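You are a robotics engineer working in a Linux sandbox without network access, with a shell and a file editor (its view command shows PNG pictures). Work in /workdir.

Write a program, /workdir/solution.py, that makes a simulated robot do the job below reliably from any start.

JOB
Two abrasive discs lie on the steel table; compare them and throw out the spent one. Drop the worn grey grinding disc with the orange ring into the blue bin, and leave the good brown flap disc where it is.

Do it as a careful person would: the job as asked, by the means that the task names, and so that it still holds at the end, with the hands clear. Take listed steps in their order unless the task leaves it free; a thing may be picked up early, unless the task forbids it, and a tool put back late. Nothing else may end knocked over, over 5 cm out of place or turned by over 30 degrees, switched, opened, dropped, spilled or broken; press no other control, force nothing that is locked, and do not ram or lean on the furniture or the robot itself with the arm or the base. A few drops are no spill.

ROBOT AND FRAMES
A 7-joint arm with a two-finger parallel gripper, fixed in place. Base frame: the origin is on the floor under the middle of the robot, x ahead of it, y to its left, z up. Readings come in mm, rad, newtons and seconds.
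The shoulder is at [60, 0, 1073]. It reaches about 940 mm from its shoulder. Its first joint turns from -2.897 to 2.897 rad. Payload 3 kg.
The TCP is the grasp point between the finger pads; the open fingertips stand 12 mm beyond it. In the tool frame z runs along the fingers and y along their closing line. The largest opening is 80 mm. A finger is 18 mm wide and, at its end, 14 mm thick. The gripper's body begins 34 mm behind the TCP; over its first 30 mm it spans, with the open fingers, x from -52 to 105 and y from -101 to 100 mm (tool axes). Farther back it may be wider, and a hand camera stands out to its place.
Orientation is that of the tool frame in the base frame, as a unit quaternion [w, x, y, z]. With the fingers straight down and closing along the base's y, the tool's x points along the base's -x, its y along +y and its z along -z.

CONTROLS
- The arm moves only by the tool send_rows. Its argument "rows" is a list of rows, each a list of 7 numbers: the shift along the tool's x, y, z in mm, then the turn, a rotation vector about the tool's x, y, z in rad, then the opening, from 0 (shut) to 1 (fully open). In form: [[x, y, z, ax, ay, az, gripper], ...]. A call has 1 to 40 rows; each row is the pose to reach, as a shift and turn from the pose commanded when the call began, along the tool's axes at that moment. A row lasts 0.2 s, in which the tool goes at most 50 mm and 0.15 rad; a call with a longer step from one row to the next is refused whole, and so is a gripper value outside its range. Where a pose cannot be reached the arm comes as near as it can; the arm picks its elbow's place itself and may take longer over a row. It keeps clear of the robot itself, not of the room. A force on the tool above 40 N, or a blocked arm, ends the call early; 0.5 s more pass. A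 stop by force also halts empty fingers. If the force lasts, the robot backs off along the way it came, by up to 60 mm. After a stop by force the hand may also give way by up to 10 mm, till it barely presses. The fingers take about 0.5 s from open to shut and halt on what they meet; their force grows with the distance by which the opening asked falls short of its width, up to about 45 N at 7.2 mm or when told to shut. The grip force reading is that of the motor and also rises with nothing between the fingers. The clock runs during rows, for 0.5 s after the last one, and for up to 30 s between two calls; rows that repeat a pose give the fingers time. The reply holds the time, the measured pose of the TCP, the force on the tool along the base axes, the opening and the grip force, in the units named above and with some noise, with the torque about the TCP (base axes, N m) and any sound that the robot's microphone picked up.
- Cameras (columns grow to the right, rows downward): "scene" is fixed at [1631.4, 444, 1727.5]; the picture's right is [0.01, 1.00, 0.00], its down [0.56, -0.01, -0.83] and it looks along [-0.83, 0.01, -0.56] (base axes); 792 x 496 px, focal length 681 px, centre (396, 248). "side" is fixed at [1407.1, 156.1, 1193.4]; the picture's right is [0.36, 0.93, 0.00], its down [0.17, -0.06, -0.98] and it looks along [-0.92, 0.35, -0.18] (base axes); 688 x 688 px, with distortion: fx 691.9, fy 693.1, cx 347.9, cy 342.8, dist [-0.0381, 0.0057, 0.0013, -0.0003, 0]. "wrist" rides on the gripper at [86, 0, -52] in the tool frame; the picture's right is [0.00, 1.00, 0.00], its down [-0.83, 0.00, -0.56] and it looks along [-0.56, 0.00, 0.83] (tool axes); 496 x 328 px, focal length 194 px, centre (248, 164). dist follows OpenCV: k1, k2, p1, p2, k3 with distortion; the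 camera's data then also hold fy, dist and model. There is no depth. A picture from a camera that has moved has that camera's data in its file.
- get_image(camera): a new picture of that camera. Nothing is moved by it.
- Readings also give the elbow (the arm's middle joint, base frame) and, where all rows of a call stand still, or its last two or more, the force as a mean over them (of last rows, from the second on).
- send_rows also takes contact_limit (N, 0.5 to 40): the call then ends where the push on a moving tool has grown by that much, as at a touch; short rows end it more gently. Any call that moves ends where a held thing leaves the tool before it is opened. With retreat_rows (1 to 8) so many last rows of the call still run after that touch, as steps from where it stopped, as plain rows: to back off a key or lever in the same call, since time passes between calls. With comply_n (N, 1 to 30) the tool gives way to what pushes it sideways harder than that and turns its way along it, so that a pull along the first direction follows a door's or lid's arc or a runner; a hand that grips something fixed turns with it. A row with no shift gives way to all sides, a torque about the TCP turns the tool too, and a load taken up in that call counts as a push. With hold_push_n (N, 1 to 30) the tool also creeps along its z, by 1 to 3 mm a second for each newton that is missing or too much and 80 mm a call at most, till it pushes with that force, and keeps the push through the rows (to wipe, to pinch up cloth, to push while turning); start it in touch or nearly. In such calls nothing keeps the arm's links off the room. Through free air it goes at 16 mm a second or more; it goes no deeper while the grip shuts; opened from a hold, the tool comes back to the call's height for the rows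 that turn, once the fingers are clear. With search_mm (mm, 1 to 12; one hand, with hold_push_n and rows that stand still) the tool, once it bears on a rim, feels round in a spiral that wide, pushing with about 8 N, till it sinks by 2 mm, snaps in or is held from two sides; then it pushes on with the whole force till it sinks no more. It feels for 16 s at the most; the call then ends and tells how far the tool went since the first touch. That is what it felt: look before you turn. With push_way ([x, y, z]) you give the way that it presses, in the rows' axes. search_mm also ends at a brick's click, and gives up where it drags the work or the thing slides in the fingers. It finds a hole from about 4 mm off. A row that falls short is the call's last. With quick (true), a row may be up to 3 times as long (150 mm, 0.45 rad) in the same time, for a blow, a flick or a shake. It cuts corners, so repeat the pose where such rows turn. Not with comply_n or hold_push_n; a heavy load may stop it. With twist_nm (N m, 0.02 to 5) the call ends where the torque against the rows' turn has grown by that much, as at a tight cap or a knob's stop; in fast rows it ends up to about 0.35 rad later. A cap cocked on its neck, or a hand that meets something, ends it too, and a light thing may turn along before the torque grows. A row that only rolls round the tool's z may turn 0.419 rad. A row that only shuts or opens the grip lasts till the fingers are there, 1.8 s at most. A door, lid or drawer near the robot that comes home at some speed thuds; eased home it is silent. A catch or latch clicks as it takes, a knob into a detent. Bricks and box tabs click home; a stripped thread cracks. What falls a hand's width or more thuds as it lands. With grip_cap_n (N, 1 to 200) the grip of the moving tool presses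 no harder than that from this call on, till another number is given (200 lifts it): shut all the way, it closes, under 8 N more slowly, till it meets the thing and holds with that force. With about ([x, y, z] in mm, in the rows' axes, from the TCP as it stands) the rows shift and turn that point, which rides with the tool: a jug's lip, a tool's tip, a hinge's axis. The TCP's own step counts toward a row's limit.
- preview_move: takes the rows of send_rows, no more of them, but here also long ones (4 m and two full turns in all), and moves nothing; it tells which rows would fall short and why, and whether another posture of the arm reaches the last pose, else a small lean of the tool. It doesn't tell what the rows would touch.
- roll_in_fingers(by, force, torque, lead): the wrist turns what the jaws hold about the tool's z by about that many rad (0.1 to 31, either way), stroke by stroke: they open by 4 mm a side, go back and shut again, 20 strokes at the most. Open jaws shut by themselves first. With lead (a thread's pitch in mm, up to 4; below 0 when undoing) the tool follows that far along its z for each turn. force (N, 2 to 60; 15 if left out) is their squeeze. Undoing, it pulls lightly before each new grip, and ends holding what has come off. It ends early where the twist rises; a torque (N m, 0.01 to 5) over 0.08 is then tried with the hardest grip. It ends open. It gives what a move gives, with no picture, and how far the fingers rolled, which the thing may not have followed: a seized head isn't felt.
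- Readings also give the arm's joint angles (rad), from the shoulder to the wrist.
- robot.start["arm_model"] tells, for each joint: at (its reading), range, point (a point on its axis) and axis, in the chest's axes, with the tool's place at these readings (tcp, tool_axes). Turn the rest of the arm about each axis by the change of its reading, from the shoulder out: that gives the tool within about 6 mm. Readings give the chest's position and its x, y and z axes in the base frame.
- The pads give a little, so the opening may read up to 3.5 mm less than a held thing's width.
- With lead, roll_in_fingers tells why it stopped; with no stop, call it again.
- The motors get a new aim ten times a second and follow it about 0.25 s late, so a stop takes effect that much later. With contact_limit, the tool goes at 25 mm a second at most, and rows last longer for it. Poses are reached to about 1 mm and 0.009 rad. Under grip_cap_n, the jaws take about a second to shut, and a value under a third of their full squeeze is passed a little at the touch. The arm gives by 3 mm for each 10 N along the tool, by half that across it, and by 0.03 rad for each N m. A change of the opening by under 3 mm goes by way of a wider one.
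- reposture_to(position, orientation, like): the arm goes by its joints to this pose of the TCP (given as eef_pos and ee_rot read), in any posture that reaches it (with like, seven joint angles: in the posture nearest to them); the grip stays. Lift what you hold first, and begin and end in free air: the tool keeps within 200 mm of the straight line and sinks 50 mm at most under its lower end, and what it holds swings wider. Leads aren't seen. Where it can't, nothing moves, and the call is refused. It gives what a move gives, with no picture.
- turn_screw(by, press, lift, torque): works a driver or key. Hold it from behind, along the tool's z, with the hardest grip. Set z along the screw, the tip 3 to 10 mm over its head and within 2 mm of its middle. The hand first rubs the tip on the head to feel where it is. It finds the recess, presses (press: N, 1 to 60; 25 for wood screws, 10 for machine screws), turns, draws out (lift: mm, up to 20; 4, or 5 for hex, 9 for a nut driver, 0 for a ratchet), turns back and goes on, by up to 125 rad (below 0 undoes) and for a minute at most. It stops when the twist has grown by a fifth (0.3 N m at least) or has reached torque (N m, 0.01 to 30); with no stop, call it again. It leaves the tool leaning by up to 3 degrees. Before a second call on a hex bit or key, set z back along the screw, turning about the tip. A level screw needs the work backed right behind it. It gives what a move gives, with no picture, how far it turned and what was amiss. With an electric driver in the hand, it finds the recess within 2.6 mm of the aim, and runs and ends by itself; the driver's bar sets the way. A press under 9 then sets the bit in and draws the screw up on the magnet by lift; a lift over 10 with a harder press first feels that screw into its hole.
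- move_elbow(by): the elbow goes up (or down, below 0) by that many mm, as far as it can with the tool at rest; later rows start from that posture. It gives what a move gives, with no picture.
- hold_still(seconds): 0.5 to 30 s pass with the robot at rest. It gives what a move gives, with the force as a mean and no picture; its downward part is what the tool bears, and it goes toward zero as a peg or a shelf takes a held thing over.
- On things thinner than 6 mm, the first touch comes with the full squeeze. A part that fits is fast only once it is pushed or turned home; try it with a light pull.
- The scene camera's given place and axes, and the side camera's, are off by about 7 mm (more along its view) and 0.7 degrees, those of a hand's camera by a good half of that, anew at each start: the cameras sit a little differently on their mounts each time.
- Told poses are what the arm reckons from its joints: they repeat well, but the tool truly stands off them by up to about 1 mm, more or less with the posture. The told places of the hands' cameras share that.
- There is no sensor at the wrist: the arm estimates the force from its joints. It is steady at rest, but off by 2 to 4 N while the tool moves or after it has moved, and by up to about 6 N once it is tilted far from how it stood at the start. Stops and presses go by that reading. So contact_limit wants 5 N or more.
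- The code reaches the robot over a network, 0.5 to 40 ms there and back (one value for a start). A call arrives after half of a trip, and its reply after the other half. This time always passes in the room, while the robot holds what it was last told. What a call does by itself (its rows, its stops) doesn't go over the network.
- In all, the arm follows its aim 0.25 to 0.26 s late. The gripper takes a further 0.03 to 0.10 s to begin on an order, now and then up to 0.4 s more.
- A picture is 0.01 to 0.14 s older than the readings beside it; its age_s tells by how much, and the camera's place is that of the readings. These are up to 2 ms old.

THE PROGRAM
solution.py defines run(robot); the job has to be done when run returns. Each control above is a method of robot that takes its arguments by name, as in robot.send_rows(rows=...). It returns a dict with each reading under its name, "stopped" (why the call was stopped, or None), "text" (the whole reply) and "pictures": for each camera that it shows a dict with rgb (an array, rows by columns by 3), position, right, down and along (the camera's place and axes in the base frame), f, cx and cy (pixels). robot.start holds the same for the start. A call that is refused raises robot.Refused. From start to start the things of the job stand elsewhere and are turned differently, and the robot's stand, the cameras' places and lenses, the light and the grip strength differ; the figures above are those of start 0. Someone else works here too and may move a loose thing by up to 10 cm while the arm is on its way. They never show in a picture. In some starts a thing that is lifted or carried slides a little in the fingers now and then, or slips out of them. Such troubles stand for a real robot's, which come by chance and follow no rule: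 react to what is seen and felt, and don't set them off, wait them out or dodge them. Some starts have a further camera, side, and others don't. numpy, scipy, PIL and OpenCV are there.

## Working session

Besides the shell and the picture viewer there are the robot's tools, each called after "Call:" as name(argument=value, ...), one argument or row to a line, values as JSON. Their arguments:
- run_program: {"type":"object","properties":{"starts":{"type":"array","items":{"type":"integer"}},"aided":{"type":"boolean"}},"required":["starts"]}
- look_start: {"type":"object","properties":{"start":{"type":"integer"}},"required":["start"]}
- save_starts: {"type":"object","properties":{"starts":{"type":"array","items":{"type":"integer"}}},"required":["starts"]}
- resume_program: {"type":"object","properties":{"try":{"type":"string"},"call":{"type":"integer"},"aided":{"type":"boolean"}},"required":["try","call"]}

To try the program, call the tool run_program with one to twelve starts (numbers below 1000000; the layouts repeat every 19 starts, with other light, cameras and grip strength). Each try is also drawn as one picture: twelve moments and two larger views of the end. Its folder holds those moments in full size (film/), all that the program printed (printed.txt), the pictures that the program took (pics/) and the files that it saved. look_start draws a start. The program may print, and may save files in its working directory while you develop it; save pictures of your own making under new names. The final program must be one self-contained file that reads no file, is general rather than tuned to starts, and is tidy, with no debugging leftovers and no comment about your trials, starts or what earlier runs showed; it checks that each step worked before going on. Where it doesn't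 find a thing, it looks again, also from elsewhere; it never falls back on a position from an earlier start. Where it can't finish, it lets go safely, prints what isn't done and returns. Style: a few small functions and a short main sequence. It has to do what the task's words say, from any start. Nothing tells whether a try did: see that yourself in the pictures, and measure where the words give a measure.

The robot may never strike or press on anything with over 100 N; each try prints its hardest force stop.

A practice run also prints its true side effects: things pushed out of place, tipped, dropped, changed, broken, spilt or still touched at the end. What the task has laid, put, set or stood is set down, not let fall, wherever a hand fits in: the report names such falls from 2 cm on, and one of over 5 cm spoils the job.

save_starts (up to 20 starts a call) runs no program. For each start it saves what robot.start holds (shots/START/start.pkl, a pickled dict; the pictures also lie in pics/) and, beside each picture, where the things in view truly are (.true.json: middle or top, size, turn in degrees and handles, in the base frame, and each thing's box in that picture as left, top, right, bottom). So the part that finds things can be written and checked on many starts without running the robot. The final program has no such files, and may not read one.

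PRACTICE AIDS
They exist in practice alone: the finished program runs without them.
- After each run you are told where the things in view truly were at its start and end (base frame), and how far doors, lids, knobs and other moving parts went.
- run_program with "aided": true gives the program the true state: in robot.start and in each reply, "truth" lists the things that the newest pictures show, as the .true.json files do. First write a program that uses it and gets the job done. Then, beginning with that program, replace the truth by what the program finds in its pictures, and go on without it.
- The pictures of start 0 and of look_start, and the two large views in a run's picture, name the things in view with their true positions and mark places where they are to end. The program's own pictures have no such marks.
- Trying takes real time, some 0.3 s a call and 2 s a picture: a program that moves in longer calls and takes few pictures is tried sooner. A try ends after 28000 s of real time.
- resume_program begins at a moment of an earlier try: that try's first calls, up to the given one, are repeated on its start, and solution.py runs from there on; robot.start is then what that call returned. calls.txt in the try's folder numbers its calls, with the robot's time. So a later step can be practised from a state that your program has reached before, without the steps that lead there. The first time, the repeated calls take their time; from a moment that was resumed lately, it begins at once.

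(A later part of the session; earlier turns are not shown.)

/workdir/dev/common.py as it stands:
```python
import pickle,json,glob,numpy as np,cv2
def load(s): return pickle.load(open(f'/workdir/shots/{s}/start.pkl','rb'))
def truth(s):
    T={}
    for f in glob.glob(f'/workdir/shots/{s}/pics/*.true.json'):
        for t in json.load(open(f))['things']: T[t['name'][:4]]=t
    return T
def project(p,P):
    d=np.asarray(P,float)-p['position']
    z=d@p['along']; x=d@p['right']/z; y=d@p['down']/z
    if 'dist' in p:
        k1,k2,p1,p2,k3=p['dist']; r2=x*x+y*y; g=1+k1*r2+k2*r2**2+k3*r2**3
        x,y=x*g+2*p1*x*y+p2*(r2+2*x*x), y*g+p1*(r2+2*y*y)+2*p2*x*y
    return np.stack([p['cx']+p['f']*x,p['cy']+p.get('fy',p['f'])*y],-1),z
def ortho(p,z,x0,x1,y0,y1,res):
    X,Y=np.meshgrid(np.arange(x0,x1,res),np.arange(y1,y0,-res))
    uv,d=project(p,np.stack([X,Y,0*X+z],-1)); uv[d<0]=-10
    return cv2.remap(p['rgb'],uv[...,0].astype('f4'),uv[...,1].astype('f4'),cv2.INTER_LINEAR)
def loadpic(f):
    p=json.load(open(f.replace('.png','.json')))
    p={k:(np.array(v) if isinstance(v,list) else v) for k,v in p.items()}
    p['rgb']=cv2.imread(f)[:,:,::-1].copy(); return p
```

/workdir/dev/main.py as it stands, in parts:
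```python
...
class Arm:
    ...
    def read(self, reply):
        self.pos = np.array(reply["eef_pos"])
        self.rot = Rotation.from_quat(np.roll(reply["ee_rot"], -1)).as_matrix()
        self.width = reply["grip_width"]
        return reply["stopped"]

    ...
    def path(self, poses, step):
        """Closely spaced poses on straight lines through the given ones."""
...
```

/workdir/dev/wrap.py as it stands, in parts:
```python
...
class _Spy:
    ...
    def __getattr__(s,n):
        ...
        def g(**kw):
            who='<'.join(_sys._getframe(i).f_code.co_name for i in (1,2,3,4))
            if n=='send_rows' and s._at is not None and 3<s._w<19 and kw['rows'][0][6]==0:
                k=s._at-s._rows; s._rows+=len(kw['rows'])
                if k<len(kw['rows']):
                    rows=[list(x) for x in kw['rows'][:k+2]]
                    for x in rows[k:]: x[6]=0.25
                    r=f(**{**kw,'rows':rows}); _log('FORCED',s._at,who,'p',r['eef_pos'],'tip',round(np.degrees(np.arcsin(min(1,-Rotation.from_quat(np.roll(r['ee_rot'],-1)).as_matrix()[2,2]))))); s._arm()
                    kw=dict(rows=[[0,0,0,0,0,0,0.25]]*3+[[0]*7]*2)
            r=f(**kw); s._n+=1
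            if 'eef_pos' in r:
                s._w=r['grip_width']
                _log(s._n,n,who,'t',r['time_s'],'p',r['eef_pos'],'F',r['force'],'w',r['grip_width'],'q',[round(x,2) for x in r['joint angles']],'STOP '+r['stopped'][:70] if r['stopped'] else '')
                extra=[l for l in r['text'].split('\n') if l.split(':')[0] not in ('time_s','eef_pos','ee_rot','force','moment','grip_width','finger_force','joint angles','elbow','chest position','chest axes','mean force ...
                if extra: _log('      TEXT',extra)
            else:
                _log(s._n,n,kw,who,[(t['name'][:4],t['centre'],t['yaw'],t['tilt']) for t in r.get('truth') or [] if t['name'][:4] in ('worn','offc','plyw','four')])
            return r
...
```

Call:
run_program(
  starts=[303,2001,2002,2003,2004,2005,2006,2007,2008,2009,2010,2011],
)

```text
start 303: the program ran to its end; ended at 89 s after 46 calls; force stops 0; side effects: none; picture: runs/017_start303/film.png
truly, at the start (base frame, mm): worn grinding disc middle [373.0, 652.0, 805.0], turned -120.0 degrees; offcut bin middle [601.0, 506.0, 862.0], turned -124.0 degrees; four-and-a-half-inch coarse flap disc middle [849.0, 725.0, 803.0], turned -107.0 degrees
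truly, at the end (base frame, mm): worn grinding disc middle [569.0, 522.0, 827.0], turned -180.0 degrees; offcut bin middle [601.0, 507.0, 862.0], turned -124.0 degrees; four-and-a-half-inch coarse flap disc middle [849.0, 725.0, 803.0], turned -107.0 degrees; plywood offcut middle [587.0, 488.0, 813.0], turned -151.0 degrees; plywood offcut middle [656.0, 481.0, 813.0], turned -112.0 degrees; drill spindle middle [911.0, 560.0, 862.0], turned to -0.0 degrees (shut 0.0, open 360.0)
truly, parts that move: drill spindle turns from 0 (shut) to 360 (open) degrees: -0 at the start, -0 to -0 on the way, -0 at the end
The worn disc is in the bin.

start 2001: the program ran to its end; ended at 78 s after 38 calls; force stops 0; side effects: none; picture: runs/017_start2001/film.png
truly, at the start (base frame, mm): worn grinding disc middle [421.0, 652.0, 805.0], turned -51.0 degrees; offcut bin middle [621.0, 418.0, 862.0], turned 154.0 degrees; four-and-a-half-inch coarse flap disc middle [608.0, 665.0, 803.0], turned -135.0 degrees; plywood offcut middle [604.0, 360.0, 813.0], turned 166.0 degrees; plywood offcut middle [604.0, 427.0, 813.0], turned 129.0 degrees
truly, at the end (base frame, mm): worn grinding disc middle [607.0, 379.0, 827.0], turned 166.0 degrees; offcut bin middle [621.0, 418.0, 862.0], turned 154.0 degrees; four-and-a-half-inch coarse flap disc middle [608.0, 665.0, 803.0], turned -135.0 degrees; plywood offcut middle [606.0, 431.0, 813.0], turned 130.0 degrees; plywood offcut middle [659.0, 461.0, 813.0], turned 174.0 degrees; plywood offcut middle [603.0, 357.0, 813.0], turned 166.0 degrees; drill spindle middle [911.0, 490.0, 862.0], turned to -0.0 degrees (shut 0.0, open 360.0)
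truly, parts that move: drill spindle turns from 0 (shut) to 360 (open) degrees: -0 at the start, -0 to -0 on the way, -0 at the end
The worn disc is in the bin.

start 2002: the program ran to its end; ended at 81 s after 41 calls; force stops 0; side effects: none; picture: runs/017_start2002/film.png
truly, at the start (base frame, mm): worn grinding disc middle [338.0, 669.0, 805.0], turned 47.0 degrees; offcut bin middle [607.0, 430.0, 862.0], turned -84.0 degrees; four-and-a-half-inch coarse flap disc middle [545.0, 709.0, 803.0], turned 163.0 degrees
truly, at the end (base frame, mm): worn grinding disc middle [573.0, 427.0, 827.0], turned 21.0 degrees; offcut bin middle [607.0, 430.0, 862.0], turned -84.0 degrees; four-and-a-half-inch coarse flap disc middle [545.0, 709.0, 803.0], turned 163.0 degrees; plywood offcut middle [607.0, 405.0, 813.0], turned -114.0 degrees; plywood offcut middle [665.0, 446.0, 813.0], turned -72.0 degrees; drill spindle middle [806.0, 525.0, 862.0], turned to -0.0 degrees (shut 0.0, open 360.0); drill tool head middle [969.0, 347.0, 890.0], turned -133.0 degrees
truly, parts that move: drill spindle turns from 0 (shut) to 360 (open) degrees: -0 at the start, -0 to -0 on the way, -0 at the end
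The worn disc is in the bin.

start 2003: the program ran to its end; ended at 80 s after 38 calls; force stops 0; side effects: none; picture: runs/017_start2003/film.png
truly, at the start (base frame, mm): worn grinding disc middle [223.0, 762.0, 805.0], turned 25.0 degrees; offcut bin middle [577.0, 475.0, 862.0], turned -30.0 degrees; four-and-a-half-inch coarse flap disc middle [479.0, 692.0, 803.0], turned 26.0 degrees
truly, at the end (base frame, mm): worn grinding disc middle [557.0, 431.0, 825.0], turned 126.0 degrees; offcut bin middle [577.0, 475.0, 862.0], turned -30.0 degrees; four-and-a-half-inch coarse flap disc middle [479.0, 692.0, 803.0], turned 26.0 degrees; plywood offcut middle [602.0, 453.0, 813.0], turned -40.0 degrees; plywood offcut middle [598.0, 532.0, 813.0], turned -18.0 degrees; plywood offcut middle [570.0, 386.0, 813.0], turned 24.0 degrees; drill spindle middle [805.0, 525.0, 862.0], turned to -0.0 degrees (shut 0.0, open 360.0)
truly, parts that move: drill spindle turns from 0 (shut) to 360 (open) degrees: -0 at the start, -0 to -0 on the way, -0 at the end
The worn disc is in the bin.

start 2004: the program ran to its end; ended at 71 s after 37 calls; force stops 0; side effects: none; picture: runs/017_start2004/film.png
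truly, at the start (base frame, mm): worn grinding disc middle [334.0, 631.0, 805.0], turned 25.0 degrees; offcut bin middle [675.0, 336.0, 862.0], turned 96.0 degrees; four-and-a-half-inch coarse flap disc middle [707.0, 638.0, 803.0], turned -174.0 degrees
truly, at the end (base frame, mm): worn grinding disc middle [638.0, 328.0, 824.0], turned -6.0 degrees; offcut bin middle [673.0, 336.0, 862.0], turned 96.0 degrees; four-and-a-half-inch coarse flap disc middle [707.0, 638.0, 803.0], turned -174.0 degrees; plywood offcut middle [731.0, 327.0, 813.0], turned 116.0 degrees; plywood offcut middle [681.0, 378.0, 813.0], turned 92.0 degrees; plywood offcut middle [577.0, 353.0, 813.0], turned 91.0 degrees; drill spindle middle [841.0, 560.0, 862.0], turned to -0.0 degrees (shut 0.0, open 360.0); drill head speed dial middle [1065.0, 316.0, 936.0], turned to -45.0 degrees (shut -45.0, open 45.0); drill tool head middle [1005.0, 383.0, 890.0], turned -133.0 degrees
truly, parts that move: drill spindle turns from 0 (shut) to 360 (open) degrees: -0 at the start, -0 to -0 on the way, -0 at the end; drill head speed dial turns from -45 (shut) to 45 (open) degrees: -45 at the start, -45 to -45 on the way, -45 at the end
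The worn disc is in the bin.

start 2005: the program ran to its end; ended at 77 s after 39 calls; force stops 0; side effects: none; picture: runs/017_start2005/film.png
truly, at the start (base frame, mm): worn grinding disc middle [379.0, 645.0, 805.0], turned -31.0 degrees; offcut bin middle [728.0, 376.0, 862.0], turned 47.0 degrees; four-and-a-half-inch coarse flap disc middle [648.0, 660.0, 803.0], turned 37.0 degrees
truly, at the end (base frame, mm): worn grinding disc middle [693.0, 400.0, 827.0], turned -117.0 degrees; offcut bin middle [728.0, 376.0, 862.0], turned 47.0 degrees; four-and-a-half-inch coarse flap disc middle [648.0, 660.0, 803.0], turned 37.0 degrees; plywood offcut middle [746.0, 388.0, 813.0], turned 23.0 degrees; plywood offcut middle [758.0, 328.0, 813.0], turned 67.0 degrees; drill spindle middle [911.0, 490.0, 862.0], turned to -0.0 degrees (shut 0.0, open 360.0); drill tool head middle [1075.0, 312.0, 890.0], turned -133.0 degrees
truly, parts that move: drill spindle turns from 0 (shut) to 360 (open) degrees: -0 at the start, -0 to -0 on the way, -0 at the end; drill head speed dial turns from -45 (shut) to 45 (open) degrees: -45 at the start, -45 to -45 on the way, -45 at the end
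The worn disc is in the bin.

start 2006: the program ran to its end; ended at 80 s after 41 calls; force stops 0; side effects: none; picture: runs/017_start2006/film.png
truly, at the start (base frame, mm): worn grinding disc middle [476.0, 582.0, 805.0], turned -20.0 degrees; offcut bin middle [736.0, 463.0, 862.0], turned 87.0 degrees; four-and-a-half-inch coarse flap disc middle [676.0, 733.0, 803.0], turned -118.0 degrees
truly, at the end (base frame, mm): worn grinding disc middle [693.0, 459.0, 827.0], turned -63.0 degrees; offcut bin middle [736.0, 463.0, 862.0], turned 87.0 degrees; four-and-a-half-inch coarse flap disc middle [676.0, 733.0, 803.0], turned -118.0 degrees; plywood offcut middle [673.0, 457.0, 813.0], turned 99.0 degrees; plywood offcut middle [745.0, 485.0, 813.0], turned 63.0 degrees; plywood offcut middle [790.0, 445.0, 813.0], turned 107.0 degrees; drill spindle middle [947.0, 525.0, 862.0], turned to -0.0 degrees (shut 0.0, open 360.0)
truly, parts that move: drill spindle turns from 0 (shut) to 360 (open) degrees: -0 at the start, -0 to -0 on the way, -0 at the end
The worn disc is in the bin.

start 2007: the program ran to its end; ended at 74 s after 37 calls; force stops 0; side effects: none; picture: runs/017_start2007/film.png
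truly, at the start (base frame, mm): worn grinding disc middle [362.0, 595.0, 805.0], turned -70.0 degrees; offcut bin middle [654.0, 234.0, 862.0], turned 55.0 degrees; four-and-a-half-inch coarse flap disc middle [573.0, 629.0, 803.0], turned -135.0 degrees
truly, at the end (base frame, mm): worn grinding disc middle [616.0, 265.0, 827.0], turned -153.0 degrees; offcut bin middle [654.0, 234.0, 862.0], turned 55.0 degrees; four-and-a-half-inch coarse flap disc middle [573.0, 629.0, 803.0], turned -135.0 degrees; plywood offcut middle [669.0, 248.0, 813.0], turned 30.0 degrees; plywood offcut middle [690.0, 190.0, 813.0], turned 75.0 degrees; plywood offcut middle [596.0, 262.0, 813.0], turned 67.0 degrees; drill spindle middle [876.0, 454.0, 862.0], turned to -0.0 degrees (shut 0.0, open 360.0)
truly, parts that move: drill spindle turns from 0 (shut) to 360 (open) degrees: -0 at the start, -0 to -0 on the way, -0 at the end
The worn disc is in the bin.

start 2008: the program ran to its end; ended at 270 s after 145 calls; force stops 0; side effects: none; picture: runs/017_start2008/film.png
truly, at the start (base frame, mm): worn grinding disc middle [352.0, 724.0, 805.0], turned 95.0 degrees; offcut bin middle [707.0, 376.0, 862.0], turned -137.0 degrees; four-and-a-half-inch coarse flap disc middle [579.0, 746.0, 803.0], turned -163.0 degrees
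truly, at the end (base frame, mm): worn grinding disc middle [693.0, 399.0, 827.0], turned -68.0 degrees; offcut bin middle [707.0, 376.0, 862.0], turned -137.0 degrees; four-and-a-half-inch coarse flap disc middle [579.0, 746.0, 803.0], turned -163.0 degrees; plywood offcut middle [755.0, 339.0, 813.0], turned -125.0 degrees; drill spindle middle [841.0, 560.0, 862.0], turned to -0.0 degrees (shut 0.0, open 360.0); drill tool head middle [1005.0, 382.0, 890.0], turned -133.0 degrees; drill head speed dial middle [1065.0, 316.0, 936.0], turned to -45.0 degrees (shut -45.0, open 45.0); drill head rocker switch middle [1100.0, 348.0, 930.0], turned to -12.0 degrees (shut -12.0, open 12.0)
truly, parts that move: drill spindle turns from 0 (shut) to 360 (open) degrees: -0 at the start, -0 to -0 on the way, -0 at the end; drill head speed dial turns from -45 (shut) to 45 (open) degrees: -45 at the start, -45 to -45 on the way, -45 at the end; drill head rocker switch turns from -12 (shut) to 12 (open) degrees: -12 at the start, -12 to -12 on the way, -12 at the end
Looking again: the disc slipped out of the fingers.
Looking again: the disc slipped out of the fingers.
Looking again: the disc slipped out of the fingers.
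The worn disc is in the bin.

start 2009: the program ran to its end; ended at 79 s after 38 calls; force stops 0; side effects: none; picture: runs/017_start2009/film.png
truly, at the start (base frame, mm): worn grinding disc middle [322.0, 717.0, 805.0], turned -18.0 degrees; offcut bin middle [581.0, 489.0, 862.0], turned 147.0 degrees; four-and-a-half-inch coarse flap disc middle [578.0, 734.0, 803.0], turned 51.0 degrees
truly, at the end (base frame, mm): worn grinding disc middle [553.0, 460.0, 827.0], turned 118.0 degrees; offcut bin middle [581.0, 489.0, 862.0], turned 147.0 degrees; four-and-a-half-inch coarse flap disc middle [578.0, 734.0, 803.0], turned 51.0 degrees; plywood offcut middle [572.0, 512.0, 813.0], turned 123.0 degrees; plywood offcut middle [557.0, 434.0, 813.0], turned 159.0 degrees; plywood offcut middle [624.0, 527.0, 813.0], turned 167.0 degrees; drill spindle middle [876.0, 525.0, 862.0], turned to -0.0 degrees (shut 0.0, open 360.0)
truly, parts that move: drill spindle turns from 0 (shut) to 360 (open) degrees: -0 at the start, -0 to -0 on the way, -0 at the end
The worn disc is in the bin.

start 2010: the program ran to its end; ended at 77 s after 38 calls; force stops 0; side effects: none; picture: runs/017_start2010/film.png
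truly, at the start (base frame, mm): worn grinding disc middle [436.0, 586.0, 805.0], turned 117.0 degrees; offcut bin middle [682.0, 529.0, 862.0], turned 141.0 degrees; four-and-a-half-inch coarse flap disc middle [584.0, 719.0, 803.0], turned -177.0 degrees
truly, at the end (base frame, mm): worn grinding disc middle [667.0, 499.0, 824.0], turned -12.0 degrees; offcut bin middle [682.0, 529.0, 862.0], turned 142.0 degrees; four-and-a-half-inch coarse flap disc middle [584.0, 719.0, 803.0], turned -177.0 degrees; plywood offcut middle [661.0, 546.0, 813.0], turned 120.0 degrees; plywood offcut middle [598.0, 485.0, 813.0], turned 175.0 degrees; plywood offcut middle [728.0, 563.0, 813.0], turned 161.0 degrees; drill spindle middle [876.0, 525.0, 862.0], turned to -0.0 degrees (shut 0.0, open 360.0); nineteen-millimetre spanner middle [778.0, 848.0, 805.0], turned -123.0 degrees
truly, parts that move: drill spindle turns from 0 (shut) to 360 (open) degrees: -0 at the start, -0 to -0 on the way, -0 at the end
The worn disc is in the bin.

start 2011: the program ran to its end; ended at 88 s after 39 calls; force stops 0; side effects: none; picture: runs/017_start2011/film.png
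truly, at the start (base frame, mm): worn grinding disc middle [607.0, 576.0, 805.0], turned -29.0 degrees; offcut bin middle [715.0, 448.0, 862.0], turned -44.0 degrees; four-and-a-half-inch coarse flap disc middle [573.0, 771.0, 803.0], turned -135.0 degrees
truly, at the end (base frame, mm): worn grinding disc middle [691.0, 412.0, 823.0], turned 133.0 degrees; offcut bin middle [716.0, 447.0, 862.0], turned -44.0 degrees; four-and-a-half-inch coarse flap disc middle [573.0, 771.0, 803.0], turned -135.0 degrees; plywood offcut middle [671.0, 465.0, 813.0], turned 2.0 degrees; plywood offcut middle [743.0, 434.0, 813.0], turned -89.0 degrees; plywood offcut middle [750.0, 497.0, 813.0], turned -32.0 degrees; drill spindle middle [876.0, 596.0, 862.0], turned to -0.0 degrees (shut 0.0, open 360.0); drill tool head middle [1040.0, 418.0, 890.0], turned -133.0 degrees; drill head speed dial middle [1100.0, 351.0, 936.0], turned to -45.0 degrees (shut -45.0, open 45.0)
truly, parts that move: drill spindle turns from 0 (shut) to 360 (open) degrees: -0 at the start, -0 to -0 on the way, -0 at the end; drill head speed dial turns from -45 (shut) to 45 (open) degrees: -45 at the start, -45 to -45 on the way, -45 at the end; drill head rocker switch turns from -12 (shut) to 12 (open) degrees: -12 at the start, -12 to -12 on the way, -12 at the end
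The worn disc is in the bin.
```

```bash
cd /workdir; cat dev/rel.py; python3 dev/rel.py '01[234]_*' 2>&1 | tail -50; ls runs/017_start2003/pics | grep png; tail -22 runs/017_start2003/log.txt | cut -c1-220
```

```text
import sys,glob,re,ast,numpy as np
np.set_printoptions(precision=0,suppress=True,linewidth=200)
INIT=[(-10,60,12),(20,0,-25),(-15,-55,20)]
for d in sorted(sum([glob.glob('/workdir/runs/'+p) for p in sys.argv[1:]],[])):
    L=open(d+'/log.txt').read().split('\n')
    i=[k for k,l in enumerate(L) if 'set_grip<release' in l]
    if not i: print(d,'no release');continue
    i=i[-1]
    get=lambda l:ast.literal_eval(l[l.index('['):])
    pre=[get(l) for l in L[:i] if ' get_image ' in l];post=[get(l) for l in L[i:] if ' get_image ' in l]
    B=[t for t in post[0] if t[0]=='offc'][0];a=np.radians(B[2]);R=np.array([[np.cos(a),np.sin(a)],[-np.sin(a),np.cos(a)]])
    f=lambda c:R@(np.array(c)-B[1])[:2]
    low=[l for l in L[:i] if 'lowest_height' in l][-1].split()[-1]
    p=ast.literal_eval(re.search(r' p (\[.*?\])',L[i]).group(1))
    stop='STOP' in L[i-1] or 'STOP' in L[i-2]
    w=[t for t in pre[-1] if t[0]=='worn'];e=[t for t in post[0] if t[0]=='worn']
    o=[]
    for t in post[0]:
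        if t[0]=='plyw':
            c=f(t[1]);k=min(INIT,key=lambda k:np.hypot(*(c-k[:2])))
            o.append(f"{'AMB'[INIT.index(k)]}{c-k[:2]}{(t[2]-B[2]-k[2]+90)%180-90:.0f}/{t[3]}")
    print(d.split('/')[-1].ljust(16),'low %.0f z %.0f'%(float(low),p[2]),'touch' if stop else '     ','held',f(w[0][1]) if w else None,w and w[0][3],'end',e and f(e[0][1]),e and (e[0][1][2],e[0][3]),' '.join(sorted(o)))
Traceback (most recent call last):
  File "/workdir/dev/rel.py", line 5, in <module>
    L=open(d+'/log.txt').read().split('\n')
      ~~~~^^^^^^^^^^^^^^
FileNotFoundError: [Errno 2] No such file or directory: '/workdir/runs/012_start14/log.txt'
000_scene.png
000_side.png
000_wrist.png
002_wrist.png
005_wrist.png
007_wrist.png
013_wrist.png
019_wrist.png
022_wrist.png
025_wrist.png
038_wrist.png
040_wrist.png
049_wrist.png
23 send_rows g<set_grip<take_rim<pinch t 44.3 p [113.5, 651.4, 805.6] F [-1.2, -0.1, 4.0] w 9.5 q [1.82, 0.84, -0.1, 1.96, -2.12, 1.32, 1.32] 
24 send_rows g<follow<move<swing_upright t 45.6 p [113.7, 651.2, 826.4] F [-1.5, -0.9, 0.7] w 9.5 q [1.82, 0.78, -0.1, 2.0, -2.12, 1.31, 1.3] 
25 send_rows g<follow<move<swing_upright t 50.9 p [200.4, 738.3, 1062.3] F [0.2, 0.8, -0.2] w 9.5 q [1.09, 0.77, 0.52, 1.03, -0.36, 1.42, -0.83] 
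26 send_rows g<follow<move<hover t 55.3 p [568.1, 467.7, 1063.0] F [-0.7, 0.5, -0.6] w 9.5 q [0.41, 0.49, 0.43, 1.45, -0.22, 1.25, -1.49] 
27 send_rows g<follow<move<hover t 61.8 p [552.6, 477.5, 1071.0] F [-0.2, 0.8, -1.3] w 9.5 q [0.71, 0.44, 0.08, 1.46, -0.03, 1.24, 1.12] 
28 send_rows g<follow<move<hover t 63.0 p [550.4, 478.5, 1071.5] F [-0.1, 1.1, 0.0] w 9.5 q [0.76, 0.43, 0.01, 1.47, -0.01, 1.24, 1.29] 
29 get_image {'camera': 'wrist'} g<picture<view_bin<drop_into_bin []
       find_bin 0.2s Bin(centre=([577.5, 473.4, 800. ]), angle=(1.0534449195046376))
       drop_pose 0.0s (([ 569.7,  459.7, 1061.5]), ([[-0.9,  0.5,  0.1],       [ 0.5,  0.8,  0.2],       [ 0. ,  0.3, -1. ]]))
30 send_rows g<follow<move<drop_into_bin t 64.5 p [569.0, 459.4, 1061.7] F [-0.8, 0.8, -0.8] w 9.5 q [0.69, 0.3, 0.03, 1.76, 0.11, 0.83, 1.18] 
31 get_image {'camera': 'wrist'} g<picture<drop_into_bin<throw_out []
       find_bin 0.2s Bin(centre=([576.5, 474.2, 800. ]), angle=(1.0596146748055633))
       lowest_height 0.0s 922.502662274382
32 send_rows g<follow<feel<drop_into_bin t 71.3 p [570.9, 459.6, 942.5] F [-0.2, 0.1, -0.9] w 9.5 q [0.68, 0.45, 0.04, 1.86, 0.13, 0.58, 1.14] 
33 send_rows g<follow<feel<drop_into_bin t 72.9 p [569.4, 459.0, 928.1] F [-0.3, -0.1, 1.4] w 9.5 q [0.68, 0.47, 0.04, 1.87, 0.13, 0.55, 1.14] STOP stopped in row 5: the force on the tool changed by as much as was aske
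34 send_rows g<set_grip<release<drop_into_bin t 74.4 p [569.7, 459.2, 927.8] F [0.3, -0.6, 0.4] w 80.0 q [0.68, 0.47, 0.04, 1.87, 0.13, 0.55, 1.14] 
35 send_rows g<follow<release<drop_into_bin t 77.0 p [563.2, 447.7, 976.1] F [0.6, 0.4, -0.1] w 80.0 q [0.68, 0.37, 0.04, 1.9, 0.13, 0.63, 1.14] 
36 send_rows g<follow<release<drop_into_bin t 78.7 p [562.8, 447.5, 1061.7] F [-0.3, 0.5, 0.8] w 80.0 q [0.68, 0.26, 0.04, 1.82, 0.11, 0.81, 1.17] 
37 send_rows g<follow<move<hover t 80.3 p [551.1, 478.4, 1071.0] F [0.2, 0.4, 2.0] w 80.0 q [0.75, 0.43, 0.03, 1.48, -0.01, 1.23, 1.3] 
38 get_image {'camera': 'wrist'} g<picture<view_bin<throw_out []
       find_bin 0.2s Bin(centre=([577. , 473.1, 800. ]), angle=(1.0525688125520916))
       disc_in_bin 0.0s True
```

```bash
cd /workdir; python3 - <<'E'
import cv2,numpy as np
ims=[cv2.resize(cv2.imread(f'runs/017_start2003/pics/{n}_wrist.png'),None,fx=1.6,fy=1.6) for n in ('038','049')]
cv2.imwrite('dev/o.png',np.hstack(ims))
E
python3 dev/rel.py '013_*' '014_*' 2>&1 | cut -c1-200
```

```text
/workdir/runs/013_start0 no release
/workdir/runs/013_start1 no release
/workdir/runs/013_start12 no release
/workdir/runs/013_start14 no release
/workdir/runs/013_start15 no release
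/workdir/runs/013_start16 no release
013_start2       low 929 z 929       held [-1.  7.] 105 end [-4. 49.] (827.0, 180) B[1. 0.]0/0 M[  3. -14.]5/0
/workdir/runs/013_start3 no release
/workdir/runs/013_start4 no release
/workdir/runs/013_start5 no release
/workdir/runs/013_start6 no release
/workdir/runs/013_start8 no release
Traceback (most recent call last):
  File "/workdir/dev/rel.py", line 13, in <module>
    low=[l for l in L[:i] if 'lowest_height' in l][-1].split()[-1]
        ~~~~~~~~~~~~~~~~~~~~~~~~~~~~~~~~~~~~~~~~~~^^^^
IndexError: list index out of range
```

View /workdir/dev/o.png

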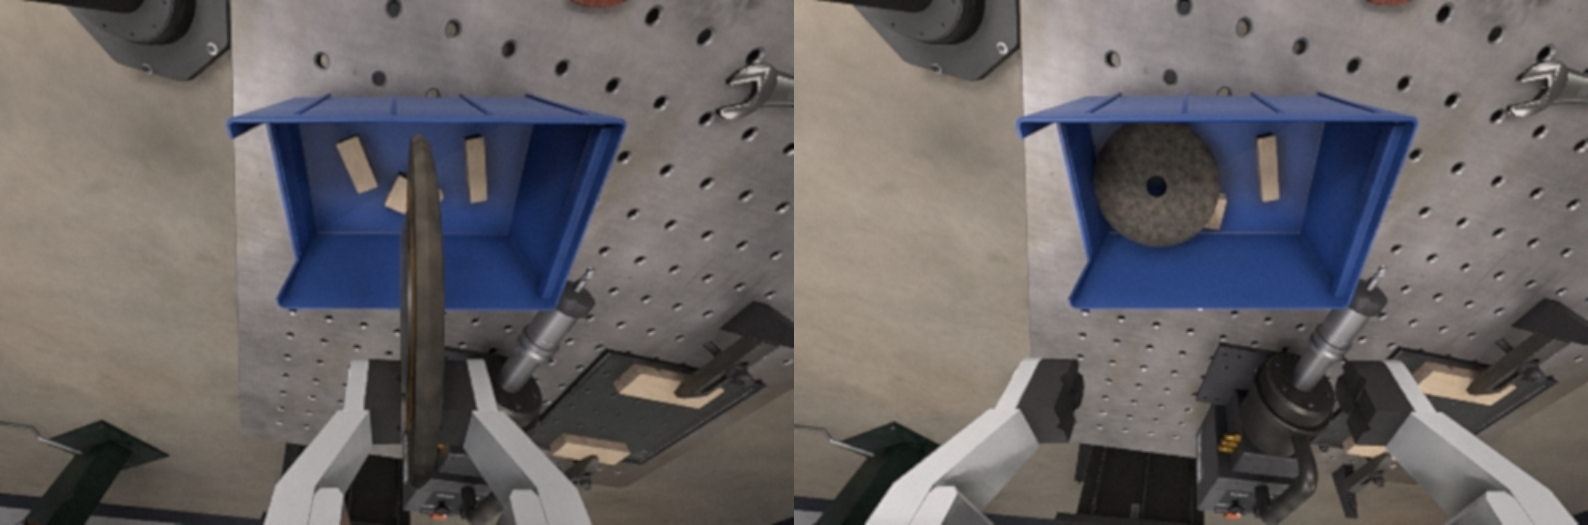

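```bash
cd /workdir; grep -h -m3 "plyw" runs/013_start8/log.txt | cut -c1-420; grep -h "plyw" runs/008_start8/log.txt | tail -3 | cut -c1-420; ls runs/017_start2003; cat runs/017_start2003/*.txt | grep -i -m5 "side eff\|truly"
```

```text
2 get_image {'camera': 'wrist'} g<picture<look_at<overview [('worn', [223.0, 762.0, 805.0], 25.0, 0), ('offc', [577.0, 475.0, 862.0], -30.0, 0), ('four', [479.0, 692.0, 803.0], 26.0, 0), ('plyw', [537.0, 435.0, 813.0], -10.0, 0), ('plyw', [594.0, 465.0, 813.0], -55.0, 0), ('plyw', [598.0, 532.0, 813.0], -18.0, 0)]
10 get_image {'camera': 'wrist'} g<picture<drag<slide_to_edge [('worn', [223.0, 762.0, 805.0], 25.0, 0), ('offc', [577.0, 475.0, 862.0], -30.0, 0), ('four', [479.0, 692.0, 803.0], 26.0, 0), ('plyw', [598.0, 532.0, 813.0], -18.0, 0), ('plyw', [537.0, 435.0, 813.0], -10.0, 0)]
32 get_image {'camera': 'wrist'} g<picture<view_bin<throw_out [('worn', [592.0, 516.0, 827.0], -140.0, 180), ('offc', [579.0, 477.0, 862.0], -30.0, 0), ('four', [479.0, 692.0, 803.0], 26.0, 0), ('plyw', [581.0, 468.0, 813.0], -62.0, 0), ('plyw', [538.0, 436.0, 813.0], -10.0, 0), ('plyw', [575.0, 539.0, 813.0], -44.0, 0)]
39 get_image {'camera': 'side'} g<picture<survey [('worn', [568.0, 474.0, 827.0], 87.0, 180), ('offc', [577.0, 475.0, 862.0], -30.0, 0), ('four', [479.0, 692.0, 803.0], 26.0, 0), ('plyw', [529.0, 414.0, 813.0], 16.0, 0)]
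41 get_image {'camera': 'wrist'} g<picture<overview [('worn', [568.0, 474.0, 827.0], 87.0, 180), ('offc', [577.0, 475.0, 862.0], -30.0, 0), ('four', [479.0, 692.0, 803.0], 26.0, 0), ('plyw', [529.0, 414.0, 813.0], 16.0, 0), ('plyw', [520.0, 461.0, 813.0], 102.0, 0)]
43 get_image {'camera': 'wrist'} g<picture<view_bin [('worn', [568.0, 474.0, 827.0], 87.0, 180), ('offc', [577.0, 475.0, 862.0], -30.0, 0), ('four', [479.0, 692.0, 803.0], 26.0, 0), ('plyw', [529.0, 414.0, 813.0], 16.0, 0)]
calls.txt
film
film.png
log.txt
pics
printed.txt
solution.py
```

```bash
cd /workdir; python3 - <<'E'
import sys,glob,ast,numpy as np; sys.path.insert(0,'dev')
from common import *
print({tuple(np.round(load(s)['chest position'])) for s in range(19)})
INIT=[(-10,60,12),(20,0,-25),(-15,-55,20)]
for d in sorted(glob.glob('runs/009_*')+glob.glob('runs/01[0-4]_*')):
    try: L=open(d+'/log.txt').read().split('\n')
    except Exception: continue
    G=[ast.literal_eval(l[l.index('['):]) for l in L if ' get_image ' in l]
    if not G or not G[-1]: continue
    rel=any('lowest_height' in l for l in L)
    B=[t for t in G[-1] if t[0]=='offc']
    if not B: continue
    B=B[0];a=np.radians(B[2]);R=np.array([[np.cos(a),np.sin(a)],[-np.sin(a),np.cos(a)]])
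    o=[]
    for t in G[-1]:
        if t[0]=='plyw':
            c=R@(np.array(t[1])-B[1])[:2];k=min(INIT,key=lambda k:np.hypot(*(c-k[:2])))
            o.append(f"{'AMB'[INIT.index(k)]} {np.hypot(*(c-k[:2])):.0f}mm {(t[2]-B[2]-k[2]+90)%180-90:.0f}/{t[3]}")
    print(d[5:].ljust(14),'release' if rel else 'fell   ',sorted(o))
E
sed -n 30,45p runs/017_start2003/calls.txt | cut -c1-150
```

```text
{(np.float64(-0.0), np.float64(0.0), np.float64(1073.0))}
009_start0     release ['A 18mm 0/0', 'B 1mm 0/0', 'M 0mm 0/0']
009_start1     release ['A 0mm 0/0', 'M 20mm -10/0']
009_start10    release ['A 1mm 0/0', 'B 17mm -2/0', 'M 4mm -1/0']
009_start11    release ['A 1mm 0/0', 'B 10mm 34/0', 'M 1mm -1/0']
009_start13    release ['A 8mm 0/0', 'B 2mm 0/0', 'M 3mm 0/0']
009_start14    release ['A 1mm 0/0', 'B 15mm -16/91', 'M 0mm 0/0']
009_start15    release ['A 1mm 0/0', 'B 23mm 9/0', 'M 3mm 0/0']
009_start16    release ['A 37mm 0/0', 'B 11mm -19/0', 'M 46mm 20/0']
009_start17    release ['A 3mm 1/0', 'B 3mm 1/0', 'M 3mm 0/0']
009_start4     release ['A 2mm 0/0', 'B 6mm 0/0', 'M 1mm 0/0']
010_start0     release ['A 0mm 0/0', 'B 3mm 1/0', 'M 20mm -16/0']
010_start1     release ['A 2mm 0/0', 'B 1mm 0/0', 'M 3mm 0/0']
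010_start11    release ['A 31mm 0/0', 'B 1mm 1/0', 'M 10mm 13/0']
010_start14    release ['A 15mm 0/0', 'B 0mm 0/0', 'M 6mm 1/0']
010_start15    release ['A 0mm 0/0', 'B 1mm 0/0', 'M 9mm 3/0']
010_start16    release ['A 1mm 0/0', 'B 64mm 40/0', 'M 11mm -6/0']
010_start2     release ['B 3mm -3/0', 'M 20mm 8/0']
010_start3     release ['A 1mm 0/0', 'B 0mm 0/0', 'M 5mm 0/0']
010_start4     release ['A 1mm 0/0', 'B 1mm -1/0', 'M 41mm -49/0']
010_start5     release ['A 0mm 0/0', 'B 1mm 0/0', 'M 10mm 3/0']
010_start6     release ['A 55mm 1/0', 'B 1mm 0/0', 'M 14mm 16/0']
010_start7     release ['A 1mm 0/0', 'B 1mm 0/0', 'M 26mm -22/0']
013_start0     fell    ['A 58mm -13/90', 'B 0mm 0/0', 'B 55mm -46/0']
013_start1     fell    ['A 12mm 12/0', 'B 2mm 0/0', 'M 18mm 67/0']
013_start12    fell    ['A 1mm 0/0', 'B 44mm -15/0', 'M 2mm 0/0']
013_start14    fell    ['A 22mm -23/0', 'B 13mm -17/0', 'M 5mm 2/2']
013_start15    fell    ['A 10mm 1/0', 'B 7mm -17/0', 'M 1mm 1/0']
013_start16    fell    ['A 23mm 84/0', 'A 29mm 55/0', 'B 47mm -19/4']
013_start2     release ['B 1mm 0/0', 'M 15mm 5/0']
013_start3     fell    ['A 1mm 0/0', 'B 0mm 0/0', 'M 1mm 0/0']
013_start4     fell    ['A 35mm -4/0', 'B 25mm -48/0', 'M 9mm -4/0']
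013_start5     fell    ['A 0mm 0/0', 'M 0mm 0/0']
013_start6     fell    ['A 1mm 0/0', 'B 1mm 0/0', 'M 0mm 0/0']
013_start8     fell    ['A 26mm -26/0', 'B 1mm 0/0', 'M 15mm -7/0']
014_start11    fell    ['A 2mm 0/0', 'B 1mm 0/0', 'M 1mm 0/0']
014_start12    fell    ['A 38mm -25/0', 'B 4mm -2/0', 'M 4mm 7/0']
014_start14    release ['A 1mm 0/0', 'B 0mm 0/0', 'M 6mm 1/0']
014_start15    fell    []
014_start16    fell    ['A 19mm -32/0', 'B 1mm 0/0', 'M 11mm 0/0']
014_start17    fell    ['A 4mm 1/0', 'B 39mm -17/0', 'M 12mm 16/0']
014_start3     release ['A 1mm 0/0', 'B 0mm 0/0', 'M 11mm 2/0']
014_start5     fell    []
014_start6     fell    ['A 55mm -16/0', 'B 1mm -1/0', 'B 58mm -48/0']
014_start7     fell    ['A 12mm 18/0', 'A 33mm -25/0', 'B 31mm -13/0']
014_start8     fell    ['A 3mm -1/0', 'B 7mm -19/0', 'M 8mm 6/0']
014_start9     release ['A 0mm -1/0', 'B 1mm 0/0', 'M 5mm 2/0']
30 64.5 s send_rows
31 64.5 s get_image
32 71.3 s send_rows
33 72.9 s send_rows
34 74.4 s send_rows
35 77.0 s send_rows
36 78.7 s send_rows
37 80.3 s send_rows
38 80.3 s get_image
```

```bash
cd /workdir; python3 dev/rel.py '008_*' '009_*' '010_*' 2>&1 | cut -c1-170; grep -l . runs/0*/calls.txt | tail -1; python3 - <<'E'
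import json,glob
for t in json.load(open('/workdir/shots/6/pics/000_scene.true.json'))['things']+json.load(open('/workdir/shots/6/pics/000_wrist.true.json'))['things']:
    if t['name'][:4] in('plyw','worn'): print(t)
E
```

```text
/workdir/runs/008_start10 no release
008_start13      low 935 z 935       held [ 2. 57.] 69 end [-7. 26.] (822.0, 13) B[-12. -10.]2/0 M[ 11. -31.]-24/0
/workdir/runs/008_start14 no release
008_start17      low 935 z 935       held [  1. -54.] 69 end [6. 1.] (827.0, 0) A[-4. 15.]3/0 M[-4. 31.]-17/0 M[-46.  -7.]21/0
008_start18      low 935 z 935       held [ 1. 61.] 70 end [-3.  9.] (827.0, 0) A[ -3. -27.]-25/0 B[-1. -7.]-1/0 M[ -0. -10.]4/0
008_start3       low 935 z 935       held [ -0. -62.] 111 end [-7. 15.] (827.0, 180) A[-6. 28.]15/0 B[-6. 40.]17/0 M[-2. 23.]-17/0
008_start35      low 935 z 935       held [ 1. 59.] 111 end [ 4. 19.] (827.0, 180) A[ -1. -18.]-16/0 B[-0. -4.]-1/0 M[-0. -6.]0/0
008_start5       low 935 z 935       held [ -2. -59.] 69 end [  3. -23.] (827.0, 0) A[0. 0.]0/0 B[-9. 23.]-12/0 M[-1.  0.]-1/0
008_start54      low 935 z 935       held [-0. 57.] 111 end [-8. 30.] (823.0, 166) A[48.  2.]-10/90 B[-1. -1.]0/0 M[ 6. -3.]3/0
008_start7       low 935 z 935       held [ 0. 58.] 70 end [ 7. 17.] (827.0, 0) A[ -3. -24.]-23/0 B[ 0. -1.]0/0 M[ 5. -6.]0/0
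008_start8       low 935 z 935       held [-0. 59.] 111 end [-7. -5.] (827.0, 180) B[  4. -22.]26/0 B[-27.  14.]-68/0 M[  1. -22.]-1/0
008_start9       low 935 z 934       held [  3. -58.] 69 end [  8. -13.] (827.0, 0) A[1. 0.]0/0 B[-7.  8.]24/0 M[-16.  24.]10/0
009_start0       low 931 z 931       held [-1. 46.] 75 end [ 5. 15.] (827.0, 0) A[ 1. 18.]0/0 B[-0. -1.]0/0 M[-0. -0.]0/0
009_start1       low 923 z 927 touch held [ -2. -46.] 75 end [  7. -27.] (827.0, 1) A[ 0. -0.]0/0 M[-12.  17.]-10/0
009_start10      low 923 z 927 touch held [  0. -49.] 75 end [  2. -17.] (827.0, 0) A[ 1. -0.]0/0 B[-5. 16.]-2/0 M[1. 4.]-1/0
009_start11      low 942 z 943       held [ -2. -45.] 72 end [ -1. -15.] (827.0, 0) A[ 1. -0.]0/0 B[-4. -9.]34/0 M[-1.  1.]-1/0
009_start13      low 923 z 929 touch held [ 1. 44.] 75 end [-0.  1.] (827.0, 0) A[-1.  8.]0/0 B[ 0. -2.]0/0 M[ 1. -3.]0/0
009_start14      low 923 z 926       held [  4. -48.] 105 end [  8. -46.] (828.0, 162) A[ 0. -1.]0/0 B[-2. 15.]-16/91 M[0. 0.]0/0
009_start15      low 940 z 940       held [  0. -43.] 112 end [ -5. -46.] (826.0, 164) A[-1. -1.]0/0 B[-18.  14.]9/0 M[-3.  1.]0/0
009_start16      low 932 z 932       held [-1. 39.] 72 end [-7. 22.] (819.0, 10) A[-5. 37.]0/0 B[-8. -8.]-19/0 M[ 10. -44.]20/0
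009_start17      low 923 z 927 touch held [  0. -42.] 75 end [ 7. -8.] (827.0, 0) A[-1.  3.]1/0 B[ 1. -3.]1/0 M[ 3. -0.]0/0
009_start4       low 923 z 928 touch held [ 3. 49.] 75 end [ 2. 12.] (827.0, 0) A[-1.  1.]0/0 B[ 0. -6.]0/0 M[ 1. -0.]0/0
010_start0       low 923 z 927 touch held [-1. -3.] 75 end [ -6. -26.] (827.0, 1) A[ 0. -0.]0/0 B[ 1. -3.]1/0 M[ 13. -15.]-16/0
010_start1       low 923 z 928 touch held [-1.  2.] 75 end [-0. 50.] (827.0, 0) A[-0.  2.]0/0 B[-1.  0.]0/0 M[-0. -3.]0/0
010_start11      low 924 z 927 touch held [-1.  3.] 75 end [ 2. 42.] (827.0, 0) A[27. 15.]0/0 B[-0. -1.]1/0 M[ 4. -9.]13/0
010_start14      low 923 z 923       held [4. 3.] 75 end [-1. 49.] (827.0, 0) A[-13.  -8.]0/0 B[-0. -0.]0/0 M[-1. -5.]1/0
010_start15      low 923 z 928 touch held [2. 0.] 105 end [ 4. 42.] (827.0, 180) A[-0.  0.]0/0 B[ 1. -0.]0/0 M[ 0. -9.]3/0
010_start16      low 923 z 928 touch held [ 2. -8.] 105 end [  5. -33.] (827.0, 163) A[0. 0.]0/0 B[ 62. -18.]40/0 M[10. -5.]-6/0
010_start2       low 929 z 929       held [-0.  6.] 75 end [-5. 35.] (827.0, 0) B[ 1. -3.]-3/0 M[  5. -19.]8/0
010_start3       low 923 z 927 touch held [-0. -1.] 105 end [ 3. 45.] (827.0, 180) A[ 0. -1.]0/0 B[ 0. -0.]0/0 M[-0. -5.]0/0
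010_start4       low 923 z 928 touch held [ 2. -1.] 75 end [ -0. -27.] (826.0, 16) A[1. 0.]0/0 B[ 1. -1.]-1/0 M[ 21. -35.]-49/0
010_start5       low 923 z 928 touch held [-2.  4.] 75 end [-3. 43.] (827.0, 0) A[0. 0.]0/0 B[-1.  0.]0/0 M[ -0. -10.]3/0
010_start6       low 923 z 925 touch held [1. 4.] 105 end [-7. 49.] (823.0, 166) A[43. 34.]1/0 B[-1.  1.]0/0 M[13. -6.]16/0
010_start7       low 923 z 926 touch held [ 1. -4.] 75 end [ -7. -20.] (826.0, 16) A[ 0. -1.]0/0 B[ 0. -1.]0/0 M[ 15. -21.]-22/0
runs/017_start303/calls.txt
{'name': 'worn grinding disc', 'centre': [421.0, 652.0, 805.0], 'size': [122.0, 124.0, 10.0], 'yaw': -51.0, 'tilt': 0, 'foot_top_z': [800.0, 809.0], 'box': [416, 188, 493, 246]}
{'name': 'worn grinding disc', 'centre': [421.0, 652.0, 805.0], 'size': [122.0, 124.0, 10.0], 'yaw': -51.0, 'tilt': 0, 'foot_top_z': [800.0, 809.0], 'box': [385, 90, 443, 139]}
```

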